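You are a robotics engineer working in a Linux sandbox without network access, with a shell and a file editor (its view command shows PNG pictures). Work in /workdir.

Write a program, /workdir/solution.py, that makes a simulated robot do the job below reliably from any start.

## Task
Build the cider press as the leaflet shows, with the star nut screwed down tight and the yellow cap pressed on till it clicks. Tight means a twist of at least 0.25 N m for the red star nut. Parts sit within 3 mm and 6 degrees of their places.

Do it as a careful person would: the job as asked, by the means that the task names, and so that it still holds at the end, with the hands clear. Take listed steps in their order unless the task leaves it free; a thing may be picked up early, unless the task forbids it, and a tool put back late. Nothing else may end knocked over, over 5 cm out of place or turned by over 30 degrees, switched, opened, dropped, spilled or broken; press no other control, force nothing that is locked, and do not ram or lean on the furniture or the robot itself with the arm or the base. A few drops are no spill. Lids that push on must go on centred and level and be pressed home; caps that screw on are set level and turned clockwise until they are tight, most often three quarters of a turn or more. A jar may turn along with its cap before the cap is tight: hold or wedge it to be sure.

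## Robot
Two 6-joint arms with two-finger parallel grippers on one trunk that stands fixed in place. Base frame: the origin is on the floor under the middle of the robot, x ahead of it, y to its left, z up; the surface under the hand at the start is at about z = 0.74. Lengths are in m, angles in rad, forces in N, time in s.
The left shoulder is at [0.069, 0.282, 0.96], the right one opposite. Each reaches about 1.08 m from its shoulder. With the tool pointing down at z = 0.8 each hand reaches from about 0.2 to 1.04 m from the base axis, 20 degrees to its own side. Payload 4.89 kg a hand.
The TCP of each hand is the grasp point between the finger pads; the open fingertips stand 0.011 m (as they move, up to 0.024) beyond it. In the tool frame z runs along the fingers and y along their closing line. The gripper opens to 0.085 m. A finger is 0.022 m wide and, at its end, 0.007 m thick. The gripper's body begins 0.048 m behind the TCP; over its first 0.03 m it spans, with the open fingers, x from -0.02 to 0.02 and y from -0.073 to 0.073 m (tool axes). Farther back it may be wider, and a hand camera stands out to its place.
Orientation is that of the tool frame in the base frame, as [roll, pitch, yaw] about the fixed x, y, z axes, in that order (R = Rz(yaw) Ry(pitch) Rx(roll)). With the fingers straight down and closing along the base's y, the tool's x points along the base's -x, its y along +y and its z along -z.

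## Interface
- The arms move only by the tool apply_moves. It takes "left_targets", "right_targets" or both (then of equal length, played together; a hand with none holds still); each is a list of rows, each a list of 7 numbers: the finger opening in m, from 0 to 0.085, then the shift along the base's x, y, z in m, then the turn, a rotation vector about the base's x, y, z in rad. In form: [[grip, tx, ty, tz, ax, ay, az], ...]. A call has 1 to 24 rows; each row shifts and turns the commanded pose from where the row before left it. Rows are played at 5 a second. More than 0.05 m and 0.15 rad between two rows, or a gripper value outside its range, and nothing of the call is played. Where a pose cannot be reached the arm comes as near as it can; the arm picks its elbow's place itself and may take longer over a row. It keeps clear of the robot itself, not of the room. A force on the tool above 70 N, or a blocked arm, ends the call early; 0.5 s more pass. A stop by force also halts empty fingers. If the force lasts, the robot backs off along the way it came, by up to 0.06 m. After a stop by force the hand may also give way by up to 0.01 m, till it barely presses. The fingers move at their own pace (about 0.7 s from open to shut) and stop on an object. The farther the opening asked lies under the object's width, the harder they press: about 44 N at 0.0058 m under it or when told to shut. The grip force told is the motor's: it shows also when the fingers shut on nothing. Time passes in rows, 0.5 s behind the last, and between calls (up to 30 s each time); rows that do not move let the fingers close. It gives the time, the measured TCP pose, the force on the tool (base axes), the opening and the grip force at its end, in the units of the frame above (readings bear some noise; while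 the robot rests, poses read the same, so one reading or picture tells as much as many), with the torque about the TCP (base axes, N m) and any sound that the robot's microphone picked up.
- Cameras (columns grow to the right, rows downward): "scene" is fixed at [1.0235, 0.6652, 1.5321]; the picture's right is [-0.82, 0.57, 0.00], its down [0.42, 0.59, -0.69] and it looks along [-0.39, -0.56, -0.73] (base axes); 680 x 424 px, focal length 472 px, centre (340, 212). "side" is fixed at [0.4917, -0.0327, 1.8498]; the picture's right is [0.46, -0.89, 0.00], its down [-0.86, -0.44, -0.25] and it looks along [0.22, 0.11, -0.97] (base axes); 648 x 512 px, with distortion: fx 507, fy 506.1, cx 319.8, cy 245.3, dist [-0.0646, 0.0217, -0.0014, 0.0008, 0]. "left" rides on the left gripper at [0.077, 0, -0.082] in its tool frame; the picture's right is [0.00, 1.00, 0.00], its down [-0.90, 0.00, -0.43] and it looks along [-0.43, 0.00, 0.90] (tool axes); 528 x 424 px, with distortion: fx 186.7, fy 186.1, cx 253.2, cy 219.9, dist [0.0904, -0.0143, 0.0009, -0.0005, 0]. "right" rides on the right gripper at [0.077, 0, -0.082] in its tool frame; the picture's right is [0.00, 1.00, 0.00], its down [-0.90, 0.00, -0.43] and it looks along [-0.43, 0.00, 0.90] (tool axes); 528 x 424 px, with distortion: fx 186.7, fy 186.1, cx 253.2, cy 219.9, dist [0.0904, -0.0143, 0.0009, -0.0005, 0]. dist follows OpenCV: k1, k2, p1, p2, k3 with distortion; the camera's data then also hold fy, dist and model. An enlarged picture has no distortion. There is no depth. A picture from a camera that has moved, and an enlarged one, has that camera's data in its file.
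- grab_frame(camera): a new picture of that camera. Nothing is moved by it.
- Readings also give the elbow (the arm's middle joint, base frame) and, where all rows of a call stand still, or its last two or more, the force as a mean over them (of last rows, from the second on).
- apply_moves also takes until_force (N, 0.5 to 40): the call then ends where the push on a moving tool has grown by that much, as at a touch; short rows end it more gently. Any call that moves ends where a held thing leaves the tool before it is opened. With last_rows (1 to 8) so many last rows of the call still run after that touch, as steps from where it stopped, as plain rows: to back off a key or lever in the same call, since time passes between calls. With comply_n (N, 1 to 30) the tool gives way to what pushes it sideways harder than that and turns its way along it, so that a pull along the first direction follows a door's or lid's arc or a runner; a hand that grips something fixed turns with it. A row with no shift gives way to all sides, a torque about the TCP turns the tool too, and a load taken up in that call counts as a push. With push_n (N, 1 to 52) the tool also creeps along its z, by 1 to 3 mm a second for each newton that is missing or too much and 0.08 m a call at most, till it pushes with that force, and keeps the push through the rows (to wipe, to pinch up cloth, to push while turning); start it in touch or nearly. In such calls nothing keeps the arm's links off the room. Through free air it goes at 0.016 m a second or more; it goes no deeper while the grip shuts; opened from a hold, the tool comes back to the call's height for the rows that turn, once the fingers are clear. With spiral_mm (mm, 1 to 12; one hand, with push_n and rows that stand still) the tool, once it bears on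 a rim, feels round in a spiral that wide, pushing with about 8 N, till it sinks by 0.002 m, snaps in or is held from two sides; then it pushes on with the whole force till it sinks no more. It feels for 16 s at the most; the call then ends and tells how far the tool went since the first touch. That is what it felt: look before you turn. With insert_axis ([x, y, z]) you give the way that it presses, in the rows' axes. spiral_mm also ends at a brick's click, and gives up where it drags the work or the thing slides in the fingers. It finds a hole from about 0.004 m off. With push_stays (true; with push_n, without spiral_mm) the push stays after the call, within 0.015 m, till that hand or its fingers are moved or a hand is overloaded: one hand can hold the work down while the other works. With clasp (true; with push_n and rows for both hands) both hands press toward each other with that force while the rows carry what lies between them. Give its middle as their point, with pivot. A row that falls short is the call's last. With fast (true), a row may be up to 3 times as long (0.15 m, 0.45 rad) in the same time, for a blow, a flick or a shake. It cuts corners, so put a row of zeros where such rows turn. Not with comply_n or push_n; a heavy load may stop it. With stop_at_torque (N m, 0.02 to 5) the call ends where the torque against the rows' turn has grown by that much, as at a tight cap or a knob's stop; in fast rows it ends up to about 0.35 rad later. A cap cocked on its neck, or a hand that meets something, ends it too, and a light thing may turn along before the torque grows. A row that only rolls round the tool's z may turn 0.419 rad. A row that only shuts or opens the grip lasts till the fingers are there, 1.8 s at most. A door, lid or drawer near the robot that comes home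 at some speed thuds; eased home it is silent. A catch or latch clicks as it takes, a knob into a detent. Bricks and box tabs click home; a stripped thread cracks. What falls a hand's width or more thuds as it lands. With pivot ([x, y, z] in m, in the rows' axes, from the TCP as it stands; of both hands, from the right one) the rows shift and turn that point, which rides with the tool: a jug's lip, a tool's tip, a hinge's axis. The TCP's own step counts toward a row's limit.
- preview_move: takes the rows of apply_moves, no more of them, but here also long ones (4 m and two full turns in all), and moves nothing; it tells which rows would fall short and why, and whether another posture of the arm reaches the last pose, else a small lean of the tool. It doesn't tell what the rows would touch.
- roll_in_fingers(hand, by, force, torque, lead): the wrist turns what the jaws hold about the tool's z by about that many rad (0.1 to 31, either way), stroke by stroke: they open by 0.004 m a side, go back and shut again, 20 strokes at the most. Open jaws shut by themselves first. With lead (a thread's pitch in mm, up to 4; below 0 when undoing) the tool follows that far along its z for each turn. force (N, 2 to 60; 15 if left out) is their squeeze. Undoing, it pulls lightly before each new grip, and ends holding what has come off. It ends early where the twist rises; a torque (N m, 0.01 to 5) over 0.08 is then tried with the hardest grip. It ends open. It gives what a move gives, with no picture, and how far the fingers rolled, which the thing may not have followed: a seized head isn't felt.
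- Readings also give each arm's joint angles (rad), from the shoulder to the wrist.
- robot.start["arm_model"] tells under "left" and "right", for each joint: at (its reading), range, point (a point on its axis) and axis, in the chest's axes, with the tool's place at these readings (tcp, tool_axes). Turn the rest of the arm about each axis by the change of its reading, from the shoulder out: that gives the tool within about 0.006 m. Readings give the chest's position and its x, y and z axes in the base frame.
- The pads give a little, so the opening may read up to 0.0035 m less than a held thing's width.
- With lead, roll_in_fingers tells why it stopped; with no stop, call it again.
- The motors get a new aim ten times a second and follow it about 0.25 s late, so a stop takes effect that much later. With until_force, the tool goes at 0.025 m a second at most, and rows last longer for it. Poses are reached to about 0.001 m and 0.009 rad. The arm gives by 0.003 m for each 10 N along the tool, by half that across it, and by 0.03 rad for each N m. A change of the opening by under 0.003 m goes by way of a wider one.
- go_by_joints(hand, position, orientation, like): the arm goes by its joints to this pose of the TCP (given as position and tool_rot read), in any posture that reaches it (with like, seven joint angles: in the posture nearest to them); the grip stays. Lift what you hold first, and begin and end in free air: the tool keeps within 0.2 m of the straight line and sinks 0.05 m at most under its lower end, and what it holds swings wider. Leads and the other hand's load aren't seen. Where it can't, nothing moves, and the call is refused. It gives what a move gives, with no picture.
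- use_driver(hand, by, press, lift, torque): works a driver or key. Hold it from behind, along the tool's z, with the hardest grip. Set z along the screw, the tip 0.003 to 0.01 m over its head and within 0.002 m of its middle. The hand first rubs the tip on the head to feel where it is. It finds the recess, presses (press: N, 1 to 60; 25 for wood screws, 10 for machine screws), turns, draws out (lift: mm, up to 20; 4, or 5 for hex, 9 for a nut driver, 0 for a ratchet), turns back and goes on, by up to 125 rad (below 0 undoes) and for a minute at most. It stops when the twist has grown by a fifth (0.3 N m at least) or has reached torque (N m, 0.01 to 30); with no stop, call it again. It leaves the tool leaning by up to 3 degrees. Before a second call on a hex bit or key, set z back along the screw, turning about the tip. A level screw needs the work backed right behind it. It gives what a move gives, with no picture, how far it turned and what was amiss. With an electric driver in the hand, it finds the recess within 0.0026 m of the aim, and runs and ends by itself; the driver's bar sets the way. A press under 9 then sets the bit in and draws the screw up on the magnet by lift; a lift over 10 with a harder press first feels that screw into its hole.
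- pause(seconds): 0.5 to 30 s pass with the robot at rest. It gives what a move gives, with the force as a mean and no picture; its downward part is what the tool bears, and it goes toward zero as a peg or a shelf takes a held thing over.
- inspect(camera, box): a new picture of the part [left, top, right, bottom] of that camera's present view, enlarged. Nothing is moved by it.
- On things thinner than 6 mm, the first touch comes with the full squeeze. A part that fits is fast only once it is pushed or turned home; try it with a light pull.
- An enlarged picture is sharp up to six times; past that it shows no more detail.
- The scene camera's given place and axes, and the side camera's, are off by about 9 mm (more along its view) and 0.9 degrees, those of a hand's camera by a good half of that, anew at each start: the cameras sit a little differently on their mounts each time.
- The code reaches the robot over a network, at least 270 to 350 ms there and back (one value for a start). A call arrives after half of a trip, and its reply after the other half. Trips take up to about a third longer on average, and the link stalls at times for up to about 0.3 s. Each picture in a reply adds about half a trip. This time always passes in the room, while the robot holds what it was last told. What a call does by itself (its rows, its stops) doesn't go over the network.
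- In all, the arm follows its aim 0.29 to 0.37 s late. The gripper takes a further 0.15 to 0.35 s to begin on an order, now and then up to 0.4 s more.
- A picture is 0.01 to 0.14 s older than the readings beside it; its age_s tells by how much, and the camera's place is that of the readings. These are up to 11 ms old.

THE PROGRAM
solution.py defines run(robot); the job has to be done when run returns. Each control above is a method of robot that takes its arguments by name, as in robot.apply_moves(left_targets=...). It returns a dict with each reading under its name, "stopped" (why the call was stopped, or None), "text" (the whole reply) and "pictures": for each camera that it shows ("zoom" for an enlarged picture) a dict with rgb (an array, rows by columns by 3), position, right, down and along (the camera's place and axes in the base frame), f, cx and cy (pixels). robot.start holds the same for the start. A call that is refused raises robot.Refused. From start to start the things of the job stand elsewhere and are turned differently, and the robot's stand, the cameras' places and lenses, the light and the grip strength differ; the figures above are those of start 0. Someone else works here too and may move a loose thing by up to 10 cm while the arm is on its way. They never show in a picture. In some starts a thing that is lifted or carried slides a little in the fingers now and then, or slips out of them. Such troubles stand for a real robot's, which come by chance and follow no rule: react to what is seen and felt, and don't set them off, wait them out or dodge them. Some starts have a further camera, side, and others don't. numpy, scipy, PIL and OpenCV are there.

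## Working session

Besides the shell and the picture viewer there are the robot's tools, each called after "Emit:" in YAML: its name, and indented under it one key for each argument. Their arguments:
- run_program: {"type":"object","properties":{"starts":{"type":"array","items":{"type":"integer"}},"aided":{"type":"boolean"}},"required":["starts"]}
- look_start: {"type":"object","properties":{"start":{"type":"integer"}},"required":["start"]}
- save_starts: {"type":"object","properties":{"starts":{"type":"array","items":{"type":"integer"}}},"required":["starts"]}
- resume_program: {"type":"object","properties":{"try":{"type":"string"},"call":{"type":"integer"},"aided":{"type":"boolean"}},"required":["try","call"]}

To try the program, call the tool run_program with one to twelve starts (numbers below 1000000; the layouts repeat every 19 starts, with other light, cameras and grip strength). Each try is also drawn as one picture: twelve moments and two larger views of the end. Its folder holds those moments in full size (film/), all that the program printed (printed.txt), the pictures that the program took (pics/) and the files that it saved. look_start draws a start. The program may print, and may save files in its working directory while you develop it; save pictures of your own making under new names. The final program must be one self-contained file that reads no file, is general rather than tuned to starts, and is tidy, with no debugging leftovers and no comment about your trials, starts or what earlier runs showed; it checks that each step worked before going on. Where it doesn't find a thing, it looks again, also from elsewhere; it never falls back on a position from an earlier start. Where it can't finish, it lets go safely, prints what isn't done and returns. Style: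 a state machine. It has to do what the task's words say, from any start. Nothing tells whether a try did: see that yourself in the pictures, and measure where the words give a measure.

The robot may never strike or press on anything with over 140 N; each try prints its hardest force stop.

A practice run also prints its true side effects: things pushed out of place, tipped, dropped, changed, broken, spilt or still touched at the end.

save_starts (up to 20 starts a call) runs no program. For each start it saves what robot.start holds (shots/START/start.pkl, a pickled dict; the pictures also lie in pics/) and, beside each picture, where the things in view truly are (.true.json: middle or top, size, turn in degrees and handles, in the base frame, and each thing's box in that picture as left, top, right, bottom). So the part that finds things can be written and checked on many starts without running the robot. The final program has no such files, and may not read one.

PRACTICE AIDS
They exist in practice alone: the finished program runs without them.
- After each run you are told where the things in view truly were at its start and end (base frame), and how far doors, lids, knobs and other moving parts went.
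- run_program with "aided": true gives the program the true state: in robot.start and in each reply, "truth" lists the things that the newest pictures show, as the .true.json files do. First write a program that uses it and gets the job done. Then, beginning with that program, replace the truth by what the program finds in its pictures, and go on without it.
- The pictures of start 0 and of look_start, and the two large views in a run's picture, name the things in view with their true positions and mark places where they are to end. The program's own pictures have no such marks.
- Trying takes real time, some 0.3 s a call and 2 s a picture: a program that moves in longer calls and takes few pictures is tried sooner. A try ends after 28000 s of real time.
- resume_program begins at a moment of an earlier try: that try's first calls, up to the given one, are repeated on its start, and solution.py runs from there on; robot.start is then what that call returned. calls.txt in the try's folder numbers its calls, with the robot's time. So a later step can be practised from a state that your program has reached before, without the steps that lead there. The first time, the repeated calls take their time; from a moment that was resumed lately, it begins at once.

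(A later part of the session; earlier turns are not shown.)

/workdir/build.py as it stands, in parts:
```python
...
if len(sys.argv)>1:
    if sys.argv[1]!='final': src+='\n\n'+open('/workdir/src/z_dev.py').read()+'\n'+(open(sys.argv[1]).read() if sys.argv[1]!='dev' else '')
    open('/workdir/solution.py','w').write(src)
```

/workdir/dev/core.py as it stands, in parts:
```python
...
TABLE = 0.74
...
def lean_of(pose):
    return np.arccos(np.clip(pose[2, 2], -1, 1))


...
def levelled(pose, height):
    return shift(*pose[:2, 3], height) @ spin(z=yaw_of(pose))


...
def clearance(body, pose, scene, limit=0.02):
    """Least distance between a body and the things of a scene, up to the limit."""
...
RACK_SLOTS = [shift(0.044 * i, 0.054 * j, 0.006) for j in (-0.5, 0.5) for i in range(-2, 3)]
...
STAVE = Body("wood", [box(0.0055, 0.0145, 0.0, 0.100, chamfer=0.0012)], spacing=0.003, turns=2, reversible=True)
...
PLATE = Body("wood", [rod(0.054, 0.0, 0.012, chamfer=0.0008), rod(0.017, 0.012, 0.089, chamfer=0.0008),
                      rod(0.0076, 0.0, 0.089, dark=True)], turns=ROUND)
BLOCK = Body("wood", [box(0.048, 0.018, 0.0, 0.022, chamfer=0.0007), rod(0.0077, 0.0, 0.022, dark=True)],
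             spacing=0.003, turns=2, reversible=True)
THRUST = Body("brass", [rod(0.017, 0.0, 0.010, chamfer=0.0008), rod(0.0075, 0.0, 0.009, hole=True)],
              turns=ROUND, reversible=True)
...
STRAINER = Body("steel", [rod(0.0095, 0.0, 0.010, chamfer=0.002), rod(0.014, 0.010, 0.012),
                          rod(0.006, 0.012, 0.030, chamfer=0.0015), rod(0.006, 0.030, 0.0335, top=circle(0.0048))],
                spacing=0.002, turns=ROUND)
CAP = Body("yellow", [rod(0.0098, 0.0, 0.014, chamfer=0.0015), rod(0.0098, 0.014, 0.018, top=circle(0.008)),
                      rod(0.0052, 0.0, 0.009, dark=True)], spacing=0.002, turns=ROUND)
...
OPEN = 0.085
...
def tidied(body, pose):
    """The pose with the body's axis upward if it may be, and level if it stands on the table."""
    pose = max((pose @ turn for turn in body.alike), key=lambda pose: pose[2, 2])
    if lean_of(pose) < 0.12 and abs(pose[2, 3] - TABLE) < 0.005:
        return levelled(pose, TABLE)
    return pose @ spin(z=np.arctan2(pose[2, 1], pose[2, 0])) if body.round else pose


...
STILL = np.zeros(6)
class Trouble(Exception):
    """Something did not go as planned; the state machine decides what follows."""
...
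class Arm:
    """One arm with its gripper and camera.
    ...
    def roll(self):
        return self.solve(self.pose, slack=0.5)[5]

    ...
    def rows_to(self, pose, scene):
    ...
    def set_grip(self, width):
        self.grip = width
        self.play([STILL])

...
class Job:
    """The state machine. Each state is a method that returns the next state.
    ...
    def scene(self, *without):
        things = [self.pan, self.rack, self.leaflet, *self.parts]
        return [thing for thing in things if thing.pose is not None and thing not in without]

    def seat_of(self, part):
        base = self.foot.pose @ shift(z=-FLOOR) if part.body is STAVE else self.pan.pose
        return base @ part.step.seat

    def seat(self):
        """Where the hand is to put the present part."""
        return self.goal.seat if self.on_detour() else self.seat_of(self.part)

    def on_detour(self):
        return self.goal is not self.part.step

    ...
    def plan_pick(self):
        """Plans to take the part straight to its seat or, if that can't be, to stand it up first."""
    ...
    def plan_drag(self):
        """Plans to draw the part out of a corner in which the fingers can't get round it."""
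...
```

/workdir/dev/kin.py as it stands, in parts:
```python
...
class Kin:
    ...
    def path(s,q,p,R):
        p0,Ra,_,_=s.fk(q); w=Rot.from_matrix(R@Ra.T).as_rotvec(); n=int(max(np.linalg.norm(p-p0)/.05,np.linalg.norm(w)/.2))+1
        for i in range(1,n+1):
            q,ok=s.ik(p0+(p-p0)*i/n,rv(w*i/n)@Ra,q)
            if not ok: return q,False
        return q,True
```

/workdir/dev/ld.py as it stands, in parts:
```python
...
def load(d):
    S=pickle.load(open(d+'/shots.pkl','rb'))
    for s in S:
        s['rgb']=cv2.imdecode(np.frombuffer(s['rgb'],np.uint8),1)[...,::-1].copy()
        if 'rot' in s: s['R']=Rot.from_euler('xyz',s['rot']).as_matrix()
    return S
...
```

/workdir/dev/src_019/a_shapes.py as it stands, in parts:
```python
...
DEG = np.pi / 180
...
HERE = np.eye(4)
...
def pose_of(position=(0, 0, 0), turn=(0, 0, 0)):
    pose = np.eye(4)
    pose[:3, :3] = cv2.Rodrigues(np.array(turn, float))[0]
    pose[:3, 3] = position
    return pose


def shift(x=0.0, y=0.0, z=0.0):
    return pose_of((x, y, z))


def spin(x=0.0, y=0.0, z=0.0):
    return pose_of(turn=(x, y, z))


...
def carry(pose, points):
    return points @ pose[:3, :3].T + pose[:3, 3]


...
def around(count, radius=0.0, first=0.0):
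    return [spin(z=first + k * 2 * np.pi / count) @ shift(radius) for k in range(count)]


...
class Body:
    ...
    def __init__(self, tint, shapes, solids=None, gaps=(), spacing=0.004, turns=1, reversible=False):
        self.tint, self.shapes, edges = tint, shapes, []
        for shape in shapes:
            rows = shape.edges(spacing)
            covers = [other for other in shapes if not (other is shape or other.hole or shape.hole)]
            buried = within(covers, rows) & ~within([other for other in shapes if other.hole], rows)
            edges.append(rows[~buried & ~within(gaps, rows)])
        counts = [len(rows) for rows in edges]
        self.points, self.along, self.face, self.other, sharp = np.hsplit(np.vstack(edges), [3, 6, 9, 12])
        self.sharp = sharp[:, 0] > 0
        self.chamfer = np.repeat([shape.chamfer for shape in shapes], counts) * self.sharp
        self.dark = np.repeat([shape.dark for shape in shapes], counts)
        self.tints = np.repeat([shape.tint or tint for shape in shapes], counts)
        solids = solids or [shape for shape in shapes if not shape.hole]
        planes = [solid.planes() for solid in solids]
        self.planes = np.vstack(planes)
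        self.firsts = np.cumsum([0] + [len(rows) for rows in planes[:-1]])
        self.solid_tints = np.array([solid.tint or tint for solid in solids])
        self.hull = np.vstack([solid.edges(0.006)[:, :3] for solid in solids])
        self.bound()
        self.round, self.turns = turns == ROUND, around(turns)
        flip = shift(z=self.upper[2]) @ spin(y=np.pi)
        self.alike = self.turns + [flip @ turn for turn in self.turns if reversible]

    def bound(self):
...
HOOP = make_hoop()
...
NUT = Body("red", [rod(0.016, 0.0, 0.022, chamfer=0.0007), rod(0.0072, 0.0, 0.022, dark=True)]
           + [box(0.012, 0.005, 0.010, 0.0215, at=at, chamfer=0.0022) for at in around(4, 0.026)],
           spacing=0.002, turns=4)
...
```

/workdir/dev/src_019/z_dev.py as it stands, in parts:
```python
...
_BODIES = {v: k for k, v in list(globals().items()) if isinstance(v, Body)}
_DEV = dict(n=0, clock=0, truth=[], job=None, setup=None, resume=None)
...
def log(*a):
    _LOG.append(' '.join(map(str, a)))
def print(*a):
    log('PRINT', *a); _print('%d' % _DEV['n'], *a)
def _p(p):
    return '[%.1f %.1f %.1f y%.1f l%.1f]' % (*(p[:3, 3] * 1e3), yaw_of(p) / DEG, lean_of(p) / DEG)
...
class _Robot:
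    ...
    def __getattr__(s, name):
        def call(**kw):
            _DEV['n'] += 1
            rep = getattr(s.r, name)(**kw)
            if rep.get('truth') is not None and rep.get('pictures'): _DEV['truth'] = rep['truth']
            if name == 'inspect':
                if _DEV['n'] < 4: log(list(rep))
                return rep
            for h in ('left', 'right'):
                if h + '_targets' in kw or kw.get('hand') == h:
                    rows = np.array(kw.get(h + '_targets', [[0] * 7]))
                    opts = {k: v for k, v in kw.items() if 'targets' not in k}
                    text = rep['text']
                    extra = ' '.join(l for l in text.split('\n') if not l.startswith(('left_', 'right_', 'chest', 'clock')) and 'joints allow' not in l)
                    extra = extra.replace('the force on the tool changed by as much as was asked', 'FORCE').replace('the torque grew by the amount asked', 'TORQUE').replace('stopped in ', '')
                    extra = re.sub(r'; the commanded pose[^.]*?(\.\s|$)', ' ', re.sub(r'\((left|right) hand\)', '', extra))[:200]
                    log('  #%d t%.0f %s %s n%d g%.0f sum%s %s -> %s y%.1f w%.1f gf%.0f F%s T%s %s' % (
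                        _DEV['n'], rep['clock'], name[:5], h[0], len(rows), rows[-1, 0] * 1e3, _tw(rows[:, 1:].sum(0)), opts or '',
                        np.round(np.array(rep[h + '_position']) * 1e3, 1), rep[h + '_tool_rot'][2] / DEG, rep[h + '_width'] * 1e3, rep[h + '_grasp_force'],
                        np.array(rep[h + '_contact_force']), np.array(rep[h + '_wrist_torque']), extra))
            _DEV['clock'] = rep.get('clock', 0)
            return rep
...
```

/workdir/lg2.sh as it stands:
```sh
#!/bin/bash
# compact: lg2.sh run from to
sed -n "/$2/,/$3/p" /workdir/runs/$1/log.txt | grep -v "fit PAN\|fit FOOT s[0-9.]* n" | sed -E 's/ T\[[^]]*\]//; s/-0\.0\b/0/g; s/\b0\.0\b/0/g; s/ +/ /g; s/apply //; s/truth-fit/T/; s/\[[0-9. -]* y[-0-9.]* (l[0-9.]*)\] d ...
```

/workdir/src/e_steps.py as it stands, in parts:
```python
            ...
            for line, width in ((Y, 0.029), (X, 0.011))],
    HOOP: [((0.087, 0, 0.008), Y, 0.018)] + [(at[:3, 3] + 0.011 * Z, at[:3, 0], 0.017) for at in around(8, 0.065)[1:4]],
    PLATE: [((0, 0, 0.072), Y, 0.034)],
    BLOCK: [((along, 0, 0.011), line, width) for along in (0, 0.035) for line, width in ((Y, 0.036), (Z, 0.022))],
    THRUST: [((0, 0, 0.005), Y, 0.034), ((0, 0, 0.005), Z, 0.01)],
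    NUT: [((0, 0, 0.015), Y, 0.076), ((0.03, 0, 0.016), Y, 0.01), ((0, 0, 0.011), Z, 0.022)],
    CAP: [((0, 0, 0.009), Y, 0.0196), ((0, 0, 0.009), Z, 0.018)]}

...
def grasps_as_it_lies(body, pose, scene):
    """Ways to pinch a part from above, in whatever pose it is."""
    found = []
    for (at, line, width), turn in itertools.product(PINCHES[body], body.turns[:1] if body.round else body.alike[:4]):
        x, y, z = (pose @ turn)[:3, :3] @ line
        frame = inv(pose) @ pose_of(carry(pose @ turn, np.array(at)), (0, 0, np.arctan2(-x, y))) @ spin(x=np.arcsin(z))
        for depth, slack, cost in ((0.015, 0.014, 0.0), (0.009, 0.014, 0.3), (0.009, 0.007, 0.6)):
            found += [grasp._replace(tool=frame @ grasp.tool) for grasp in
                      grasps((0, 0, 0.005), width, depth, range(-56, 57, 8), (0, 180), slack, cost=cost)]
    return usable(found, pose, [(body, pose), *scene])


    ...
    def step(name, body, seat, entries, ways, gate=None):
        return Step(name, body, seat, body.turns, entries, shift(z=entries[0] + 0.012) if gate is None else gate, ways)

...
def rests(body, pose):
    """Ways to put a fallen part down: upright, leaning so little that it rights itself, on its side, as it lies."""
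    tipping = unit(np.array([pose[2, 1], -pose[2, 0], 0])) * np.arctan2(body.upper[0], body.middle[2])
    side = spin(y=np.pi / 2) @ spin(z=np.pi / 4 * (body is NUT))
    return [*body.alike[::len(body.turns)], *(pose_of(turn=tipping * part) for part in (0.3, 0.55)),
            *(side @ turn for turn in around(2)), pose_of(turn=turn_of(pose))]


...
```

```bash
cd /workdir && cat > /tmp/e2.py <<'EOF'
import sys; sys.path.insert(0,'dev'); from ed import sub
sub('e_steps.py','''body.turns[:1] if body.round else body.alike[:4]):
        x, y, z = (pose @ turn)[:3, :3] @ line
        frame = inv(pose) @ pose_of(carry(pose @ turn, np.array(at)), (0, 0, np.arctan2(-x, y))) @ spin(x=np.arcsin(z))
''','''body.flips):
        x, y, z = (pose @ flip)[:3, :3] @ line
        frame = (inv(pose) @ pose_of(carry(pose @ flip, np.array(at)), (0, 0, np.arctan2(-x, y)))
                 @ spin(x=np.arctan2(z, np.hypot(x, y))))
''')
sub('e_steps.py','for (at, line, width), turn in','for (at, line, width), flip in')
sub('e_steps.py','[*body.alike[::len(body.turns)], *(pose_of','[*body.flips, *(pose_of')
sub('e_steps.py','''    HOOP: [((0.087, 0, 0.008), Y, 0.018)] + [(at[:3, 3] + 0.011 * Z, at[:3, 0], 0.017) for at in around(8, 0.065)[1:4]],
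''','''    HOOP: [((along, 0, 0.008), Y, 0.018) for along in (0.087, -0.087)]
    + [(at[:3, 3] + 0.011 * Z, at[:3, 0], 0.017) for at in around(4, 0.065, 45 * DEG)],
''')
sub('e_steps.py','''    NUT: [((0, 0, 0.015), Y, 0.076), ((0.03, 0, 0.016), Y, 0.01), ((0, 0, 0.011), Z, 0.022)],
''','''    NUT: [((0, 0, 0.015), Y, 0.076), ((0, 0, 0.011), Z, 0.022)]
    + [(at[:3, 3] + 0.016 * Z, at[:3, 1], 0.01) for at in around(4, 0.03)],
''')
sub('a_shapes.py','''        flip = shift(z=self.upper[2]) @ spin(y=np.pi)
        self.alike = self.turns + [flip @ turn for turn in self.turns if reversible]
''','''        self.flips = [HERE, shift(z=self.upper[2]) @ spin(y=np.pi)][:1 + reversible]
        self.alike = [flip @ turn for flip in self.flips for turn in self.turns]
''')
EOF
python3 /tmp/e2.py && python3 build.py && grep -ln "plan_pick" dev/t*.py; cat dev/vt.py | head -40; sed -n 1,50p $(grep -ln "plan_pick" dev/t*.py | tail -1)
```

```text
from core import *
from ld import load,grid
import time,pickle,json
np.set_printoptions(precision=2,suppress=True,linewidth=170)
def mkviews(S,lenses=None):
    lenses=lenses or {h:Lens() for h in('left','right')}
    V=[]
    for s in S:
        v=View(s,lenses[s['hand']],min(.085,s.get('width',.085))); v.s=s; V.append(v)
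    return V,lenses
def draw(v,items,scene=(),k=2):
    im=cv2.resize(((np.clip(np.exp(v.levels[0])-10,0,255)/255.)**.7*255).astype(np.uint8),None,fx=k,fy=k,interpolation=cv2.INTER_CUBIC)
    for body,pose in items:
        P,T,N,c,w=v.visible_edges(body,pose,[x for x in list(scene)+list(items) if x[1] is not pose])
        for u,ww in zip(v.project(P),w): cv2.circle(im,tuple(int(a) for a in np.round((u*k+(k-1)/2)*4)),5,(0,255,0) if ww>.9 else (0,255,255) if ww>.5 else (0,80,255),-1,cv2.LINE_AA,shift=2)
    return im
def show(p): return f"{p[0,3]*1e3:.2f} {p[1,3]*1e3:.2f} {p[2,3]*1e3:.2f} yaw {yaw_of(p)/DEG:.2f} lean {lean_of(p)/DEG:.2f}"
from scipy.spatial import cKDTree
def resid(items,body,span=.002,scene=lambda p:()):
    """items: (view,pose). Per shape and level: outward and upward correction of the model in mm."""
    pts=[(k,r) for k,s in enumerate(body.shapes) for r in s.edges(.001)]
    tree=cKDTree([r[:3] for k,r in pts]); G={}
    for v,pose in items:
        e=v.measure(body,pose,scene(pose),span)
        if e is None: continue
        R=e.response; o=np.arange(-15,16)[None]*e.steps[:,None]
        pk=np.zeros_like(R); pk[:,1:-1]=np.tanh(2*R[:,1:-1])*(R[:,1:-1]>=R[:,:-2])*(R[:,1:-1]>R[:,2:])
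        b=np.clip((pk*np.exp(-.5*(o/span*1.3)**2)).argmax(1),1,29); i=np.arange(len(b))
        a,m,c=R[i,b-1],R[i,b],R[i,b+1]; off=o[i,b]+np.clip((c-a)/(4*m-2*a-2*c+1e-9),-.5,.5)*e.steps
        loc=carry(inv(pose),e.points); n=e.normals@pose[:3,:3]
        for j,t in enumerate(tree.query(loc)[1]):
            k,r=pts[t]; lvl='top' if r[8]>.9 else 'low' if r[8]<-.9 else 'side'
            wall=r[9:12] if lvl!='side' else unit(r[6:9]+r[9:12])
            if m[j]>.1: G.setdefault((k,lvl,float(e.weights[j])),[]).append((n[j]@wall,n[j][2],off[j],m[j]))
    for key in sorted(G):
        g=np.array(G[key])
        if len(g)<12: continue
        x=least_squares(lambda x:np.r_[g[:,:2]@x-g[:,2]*1e3,x*[.1,.3]],[0.,0],loss='cauchy',f_scale=.3).x
        print(key,len(g),'out %.2f up %.2f'%tuple(x),'med %.2f mad %.2f resp %.2f'%(np.median(g[:,2])*1e3,np.median(abs(g[:,:2]@x-g[:,2]*1e3)),np.median(g[:,3])))
import core,glob,os
```

```bash
cd /workdir && cat > dev/t31.py <<'EOF'
from core import *
import core,pickle,time,sys,glob,re
np.set_printoptions(precision=2,suppress=True,linewidth=170)
class R:
    start=pickle.load(open('/workdir/shots/0/start.pkl','rb'))
def mk(run):
    L=open(f'/workdir/runs/{run}/log.txt').read()
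    items=eval([l for l in L.split('\n') if l.startswith("[('PAN'")][-1])
    j=Job(R)
    def P(t):
        v=re.findall(r'-?[0-9.]+',t); return shift(*[float(x)/1e3 for x in v[:3]])@spin(z=float(v[3])*DEG)
    things=[t for t in (j.pan,j.rack,j.leaflet,*j.parts) if t.body is not STAVE]
    for t,(n,p) in zip(things,items): t.pose=p and P(p)
    j.racked=[p for p in j.parts if p.body is STAVE]
    for s,sl in zip(j.racked,RACK_SLOTS): s.pose=j.rack.pose@sl
    places=[t.pose[:2,3] for t in things if t is not j.leaflet]
    j.spots=places+[s for a,b in itertools.combinations(places,2) for s in np.linspace(a,b,5)[1:-1]]
    return j
def upto(j,body):
    for p in j.parts:
        if p.body is body: j.part=p; j.goal=p.step; return p
        p.pose=j.seat_of(p); j.built.append(p)
        if p in j.racked: j.racked.remove(p)
def lay(body,lean,yaw,xy,roll=0):
    r=spin(z=yaw)@spin(y=-lean*DEG)@spin(z=roll)
    return tidied(body,shift(*xy,TABLE-carry(r,body.hull)[:,2].min())@pose_of(-carry(r,body.middle)*(1,1,0))@r)
if __name__=='__main__':
    rng=np.random.default_rng(int(sys.argv[1]))
    runs=['019_start2','018_start15','018_start17','017_start3','017_start5','017_start6','017_start16','015_start7','015_start14']
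    for spec in sys.argv[3:]:
        name,lean,*roll=spec.split(':')
        for k in range(int(sys.argv[2])):
            j=mk(rng.choice(runs)); body=getattr(core,name); p=upto(j,body)
            while True:
                a,b=j.pan.pose[:2,3],p.pose[:2,3]
                pose=lay(body,float(lean),rng.uniform(0,7),a+(b-a)*rng.uniform()+rng.normal(size=2)*.04,float(roll[0])*DEG if roll else 0)
                c=clearance(body,pose,j.scene(p),.06)
                if c>0.002 and pose[0,3]>.3: break
            p.pose=pose; out=[]; t0=time.process_time()
            for it in range(4):
                m=j.plan_pick()
                if not m:
                    try: m=j.plan_drag(); out.append('drag')
                    except Trouble: out.append('NONE'); break
                    p.pose=j.seat(); continue
                if not j.on_detour(): out.append('SEAT'); break
                end=j.seat()@m.seated
                out.append('%s w%.0f %.0f>%.0f t%.0f/%.0f'%(m.arm.name[0],m.grasp.width*1e3,lean_of(p.pose)/DEG,lean_of(end)/DEG,180-lean_of(p.pose@m.grasp.tool)/DEG,180-lean_of(end@m.grasp.tool)/DEG))
                l=lean_of(end)/DEG
                if l<45 or (l>135 and len(body.flips)>1): end=levelled(end,TABLE)
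                elif name in('STRAINER','PLATE'): end=lay(body,float(lean) if float(lean)<150 else 113,np.arctan2(-end[1,2],-end[0,2]),end[:2,3])
                p.pose=tidied(body,end)
            print(spec,'room %.0f'%(c*1e3),out,'cpu %.0f'%(time.process_time()-t0),flush=True)
EOF
cd dev && (timeout 280 python3 t31.py 0 8 STRAINER:112.7 CAP:90 > /tmp/o1 2>&1 & timeout 280 python3 t31.py 1 8 PLATE:115.7 BLOCK:90:90 >/tmp/o2 2>&1; wait); cat /tmp/o1 /tmp/o2
```

```text
STRAINER:112.7 room 13 ['NONE'] cpu 17
STRAINER:112.7 room 37 ['l w28 113>90 t8/15', 'l w28 113>22 t48/43', 'SEAT'] cpu 9
STRAINER:112.7 room 12 ['r w36 113>90 t16/27', 'r w28 113>22 t32/59', 'SEAT'] cpu 25
STRAINER:112.7 room 24 ['l w28 113>90 t8/15', 'l w28 113>22 t48/43', 'SEAT'] cpu 14
STRAINER:112.7 room 13 ['NONE'] cpu 18
STRAINER:112.7 room 14 ['l w28 113>113 t48/48', 'r w28 113>22 t32/59', 'SEAT'] cpu 17
STRAINER:112.7 room 8 ['NONE'] cpu 16
STRAINER:112.7 room 13 ['NONE'] cpu 17
CAP:90 room 10 ['NONE'] cpu 25
CAP:90 room 15 ['l w20 90>14 t56/20', 'SEAT'] cpu 10
CAP:90 room 60 ['l w20 90>14 t16/60', 'SEAT'] cpu 3
CAP:90 room 60 ['l w20 90>14 t48/28', 'SEAT'] cpu 6
CAP:90 room 60 ['l w20 90>14 t48/28', 'SEAT'] cpu 2
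CAP:90 room 25 ['l w20 90>14 t16/60', 'SEAT'] cpu 11
CAP:90 room 60 ['l w20 90>14 t16/60', 'SEAT'] cpu 2
CAP:90 room 44 ['l w20 90>14 t16/60', 'SEAT'] cpu 4
PLATE:115.7 room 35 ['r w34 116>90 t0/26', 'r w34 116>15 t40/61', 'SEAT'] cpu 7
PLATE:115.7 room 16 ['l w34 116>0 t56/60', 'SEAT'] cpu 4
PLATE:115.7 room 33 ['r w34 116>0 t56/60', 'SEAT'] cpu 4
PLATE:115.7 room 60 ['r w34 116>15 t40/61', 'SEAT'] cpu 3
PLATE:115.7 room 51 ['r w34 116>0 t56/60', 'SEAT'] cpu 4
PLATE:115.7 room 42 ['l w34 116>0 t56/60', 'SEAT'] cpu 4
PLATE:115.7 room 43 ['r w34 116>0 t56/60', 'SEAT'] cpu 4
PLATE:115.7 room 22 ['r w34 116>0 t56/60', 'SEAT'] cpu 3
BLOCK:90:90 room 55 ['r w22 90>42 t0/48', 'SEAT'] cpu 27
BLOCK:90:90 room 4 ['NONE'] cpu 27
BLOCK:90:90 room 4 ['NONE'] cpu 27
BLOCK:90:90 room 15 ['r w22 90>42 t0/48', 'SEAT'] cpu 23
BLOCK:90:90 room 60 ['r w22 90>42 t0/48', 'SEAT'] cpu 16
BLOCK:90:90 room 29 ['r w22 90>42 t0/48', 'SEAT'] cpu 19
BLOCK:90:90 room 60 ['l w22 90>42 t0/48', 'SEAT'] cpu 35
BLOCK:90:90 room 4 ['r w22 90>42 t8/48', 'SEAT'] cpu 13
```

```bash
cd /workdir && cat > /tmp/e3.py <<'EOF'
import sys; sys.path.insert(0,'dev'); from ed import sub
sub('e_steps.py',"for part in (0.3, 0.55)),","for part in (0.3, 0.55) if body.round),")
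sub('z_dev.py',"            _DEV['n'] += 1\n","            _DEV['n'] += 1\n            if _DEV['n'] > _DEV.get('cap', 900) or time.process_time() > 1200: raise RuntimeError('dev cap')\n")
EOF
python3 /tmp/e3.py; cat > dev/x9.py <<'EOF'
import random
_R = random.Random()
_travel = Arm.travel
_LEFT = dict(STRAINER=2, PLATE=2, BLOCK=1, THRUST=1, NUT=1, CAP=2)
_SKIP = set()
_DEV['cap'] = 520
def _tr(s, pose, scene):
    j = _DEV['job']
    if not (s.load and _DEV['state'] == 'place'): return _travel(s, pose, scene)
    _LEFT[_BODIES[s.load]] -= 1; _R.seed(int(j.pan.pose[0, 3] * 1e6) + sum(_LEFT.values()))
    j.part.tries = 0
    rows = s.rows_to(pose, scene); k = _R.randrange(len(rows) // 6, len(rows) * 2 // 3)
    rows = [[0.0 if i < k else min(OPEN, s.width + 0.008), *map(float, r)] for i, r in enumerate(rows[:k + 3] + [STILL] * 2)]
    log('  INDUCED DROP at row %d' % k)
    if len(rows) > 24: s.rig.call('apply_moves', **{s.name + '_targets': rows[:-24]})
    s.rig.call('apply_moves', **{s.name + '_targets': rows[-24:]})
    s.load = None; s.set_grip(0.0)
    raise Trouble('induced drop')
Arm.travel = _tr
def _ns(s):
    waiting = [p for p in s.parts if _BODIES[p.body] in _LEFT and p not in _SKIP]
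    waiting.sort(key=lambda p: ['STRAINER', 'PLATE', 'CAP', 'NUT', 'THRUST', 'BLOCK'].index(_BODIES[p.body]))
    if not waiting: return s.finish
    s.part, s.goal, s.move = waiting[0], waiting[0].step, None
    return s.find if s.part.pose is None or s.part.tries else s.pick
Job.next_step = _ns
Job.audit = lambda s: s.pick
_pick = Job.pick
def pick(s):
    p = s.part
    if p.tries > 3 or (_LEFT[_BODIES[p.body]] <= 0 and lean_of(p.pose) < 0.01):
        print(p.step.name, 'UPRIGHT' if lean_of(p.pose) < 0.01 else 'ABANDONED', _p(p.pose)); _SKIP.add(p); return s.next_step
    return _pick(s)
Job.pick = pick
_find = Job.find
def find(s):
    if s.part.tries > 3:
        print(s.part.step.name, 'ABANDONED'); _SKIP.add(s.part); return s.next_step
    return _find(s)
Job.find = find
EOF
python3 build.py dev/x9.py
```

```text
(no output)
```

Emit:
run_program:
  starts: [8,10]
  aided: true

```text
start 8: the program ran to its end; ended at 1381 s after 491 calls; force stops 0; side effects: press nut was dropped, not set down; press washer was dropped, not set down; press plate was dropped, not set down; press block was dropped, not set down; picture: runs/020_start8/film.png
truly, at the start (base frame, m): cider press pan middle [0.746, 0.086, 0.848], turned 80.0 degrees; slotted foot ring middle [0.629, 0.365, 0.748], turned -128.0 degrees; oak stave middle [0.802, 0.429, 0.796], turned -97.0 degrees; oak stave middle [0.797, 0.386, 0.796], turned -97.0 degrees; oak stave middle [0.791, 0.342, 0.796], turned -97.0 degrees; oak stave middle [0.785, 0.298, 0.796], turned -97.0 degrees; oak stave middle [0.78, 0.255, 0.796], turned -97.0 degrees; oak stave middle [0.856, 0.422, 0.796], turned -97.0 degrees; oak stave middle [0.85, 0.379, 0.796], turned -97.0 degrees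; oak stave middle [0.844, 0.335, 0.796], turned -97.0 degrees; oak stave middle [0.839, 0.291, 0.796], turned -97.0 degrees; oak stave middle [0.833, 0.248, 0.796], turned -97.0 degrees; top hoop middle [0.78, -0.145, 0.748], turned -20.0 degrees; pressing plate middle [0.74, -0.341, 0.785], turned 178.0 degrees; pressure block middle [0.594, -0.094, 0.751], turned -56.0 degrees; thrust ring middle [0.587, -0.231, 0.745], turned -161.0 degrees
truly, at the end (base frame, m): cider press pan middle [0.746, 0.086, 0.848], turned 80.0 degrees; slotted foot ring middle [0.629, 0.365, 0.748], turned -128.0 degrees; oak stave middle [0.802, 0.429, 0.796], turned -97.0 degrees; oak stave middle [0.797, 0.386, 0.796], turned -97.0 degrees; oak stave middle [0.791, 0.342, 0.796], turned -97.0 degrees; oak stave middle [0.785, 0.298, 0.796], turned -97.0 degrees; oak stave middle [0.78, 0.255, 0.796], turned -97.0 degrees; oak stave middle [0.856, 0.422, 0.796], turned -97.0 degrees; oak stave middle [0.85, 0.379, 0.796], turned -97.0 degrees; oak stave middle [0.844, 0.335, 0.796], turned -97.0 degrees; oak stave middle [0.839, 0.291, 0.796], turned -97.0 degrees; oak stave middle [0.833, 0.248, 0.796], turned -97.0 degrees; top hoop middle [0.78, -0.145, 0.748], turned -20.0 degrees; pressing plate middle [0.786, -0.181, 0.801], turned 177.0 degrees; pressure block middle [0.596, 0.073, 0.751], turned 98.0 degrees; thrust ring middle [0.665, -0.153, 0.745], turned -161.0 degrees
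40 strainer: induced drop
67 strainer: induced drop
139 strainer ABANDONED
147 pressing plate: induced drop
173 pressing plate: induced drop
191 pressing plate UPRIGHT [785.6 -181.5 756.8 y-164.6 l0.0]
200 yellow cap: induced drop
228 yellow cap: induced drop
298 yellow cap: it is not in sight
357 yellow cap: it is not in sight
406 yellow cap: it is not in sight
406 yellow cap ABANDONED
416 star nut: induced drop
435 star nut UPRIGHT [593.0 -355.8 740.0 y-149.4 l0.0]
443 thrust ring: induced drop
461 thrust ring UPRIGHT [665.4 -153.5 740.0 y-140.3 l0.0]
471 pressure block: induced drop
490 pressure block UPRIGHT [596.5 73.5 740.0 y97.9 l0.0]
end t1381 calls 491

start 10: the program ran to its end; ended at 1524 s after 486 calls; force stops 0; side effects: press washer was dropped, not set down; press block was dropped, not set down; press plate was dropped, not set down; picture: runs/020_start10/film.png
truly, at the start (base frame, m): cider press pan middle [0.648, 0.065, 0.848], turned -90.0 degrees; slotted foot ring middle [0.515, 0.324, 0.748], turned -96.0 degrees; oak stave middle [0.738, 0.451, 0.796], turned -100.0 degrees; oak stave middle [0.731, 0.408, 0.796], turned -100.0 degrees; oak stave middle [0.724, 0.364, 0.796], turned -100.0 degrees; oak stave middle [0.716, 0.321, 0.796], turned -100.0 degrees; oak stave middle [0.709, 0.278, 0.796], turned -100.0 degrees; oak stave middle [0.792, 0.442, 0.796], turned -100.0 degrees; oak stave middle [0.784, 0.399, 0.796], turned -100.0 degrees; oak stave middle [0.777, 0.355, 0.796], turned -100.0 degrees; oak stave middle [0.77, 0.312, 0.796], turned -100.0 degrees; oak stave middle [0.762, 0.269, 0.796], turned -100.0 degrees; top hoop middle [0.695, -0.172, 0.748], turned -23.0 degrees; pressing plate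 middle [0.728, -0.413, 0.785], turned 28.0 degrees; pressure block middle [0.576, -0.363, 0.751], turned 145.0 degrees; thrust ring middle [0.509, -0.259, 0.745], turned 9.0 degrees
truly, at the end (base frame, m): cider press pan middle [0.648, 0.065, 0.848], turned -90.0 degrees; slotted foot ring middle [0.515, 0.324, 0.748], turned -96.0 degrees; oak stave middle [0.738, 0.451, 0.796], turned -100.0 degrees; oak stave middle [0.731, 0.408, 0.796], turned -100.0 degrees; oak stave middle [0.724, 0.364, 0.796], turned -100.0 degrees; oak stave middle [0.716, 0.321, 0.796], turned -100.0 degrees; oak stave middle [0.709, 0.278, 0.796], turned -100.0 degrees; oak stave middle [0.792, 0.442, 0.796], turned -100.0 degrees; oak stave middle [0.784, 0.399, 0.796], turned -100.0 degrees; oak stave middle [0.777, 0.355, 0.796], turned -100.0 degrees; oak stave middle [0.77, 0.312, 0.796], turned -100.0 degrees; oak stave middle [0.762, 0.269, 0.796], turned -100.0 degrees; top hoop middle [0.695, -0.172, 0.748], turned -23.0 degrees; pressing plate middle [0.744, -0.201, 0.801], turned 40.0 degrees; pressure block middle [0.573, -0.361, 0.751], turned 146.0 degrees; thrust ring middle [0.495, -0.259, 0.745], turned 179.0 degrees
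37 strainer: the fingers did not close on it
55 strainer: induced drop
79 strainer: it had to be drawn into the open
99 strainer: it had to be drawn into the open
118 strainer: the fingers met something on their way down
119 strainer ABANDONED
127 pressing plate: induced drop
153 pressing plate: induced drop
171 pressing plate UPRIGHT [743.6 -201.1 756.6 y176.4 l0.0]
181 yellow cap: induced drop
209 yellow cap: induced drop
237 yellow cap: induced drop
261 yellow cap: it had to be drawn into the open
280 yellow cap: induced drop
352 yellow cap UPRIGHT [491.9 165.1 740.0 y45.5 l0.0]
361 star nut: induced drop
409 star nut: the fingers met something on their way down
427 star nut: the fingers met something on their way down
428 star nut ABANDONED
438 thrust ring: induced drop
457 thrust ring UPRIGHT [495.5 -258.2 740.0 y160.6 l0.0]
466 pressure block: induced drop
485 pressure block UPRIGHT [573.0 -361.0 740.0 y145.7 l0.0]
end t1523 calls 486
```

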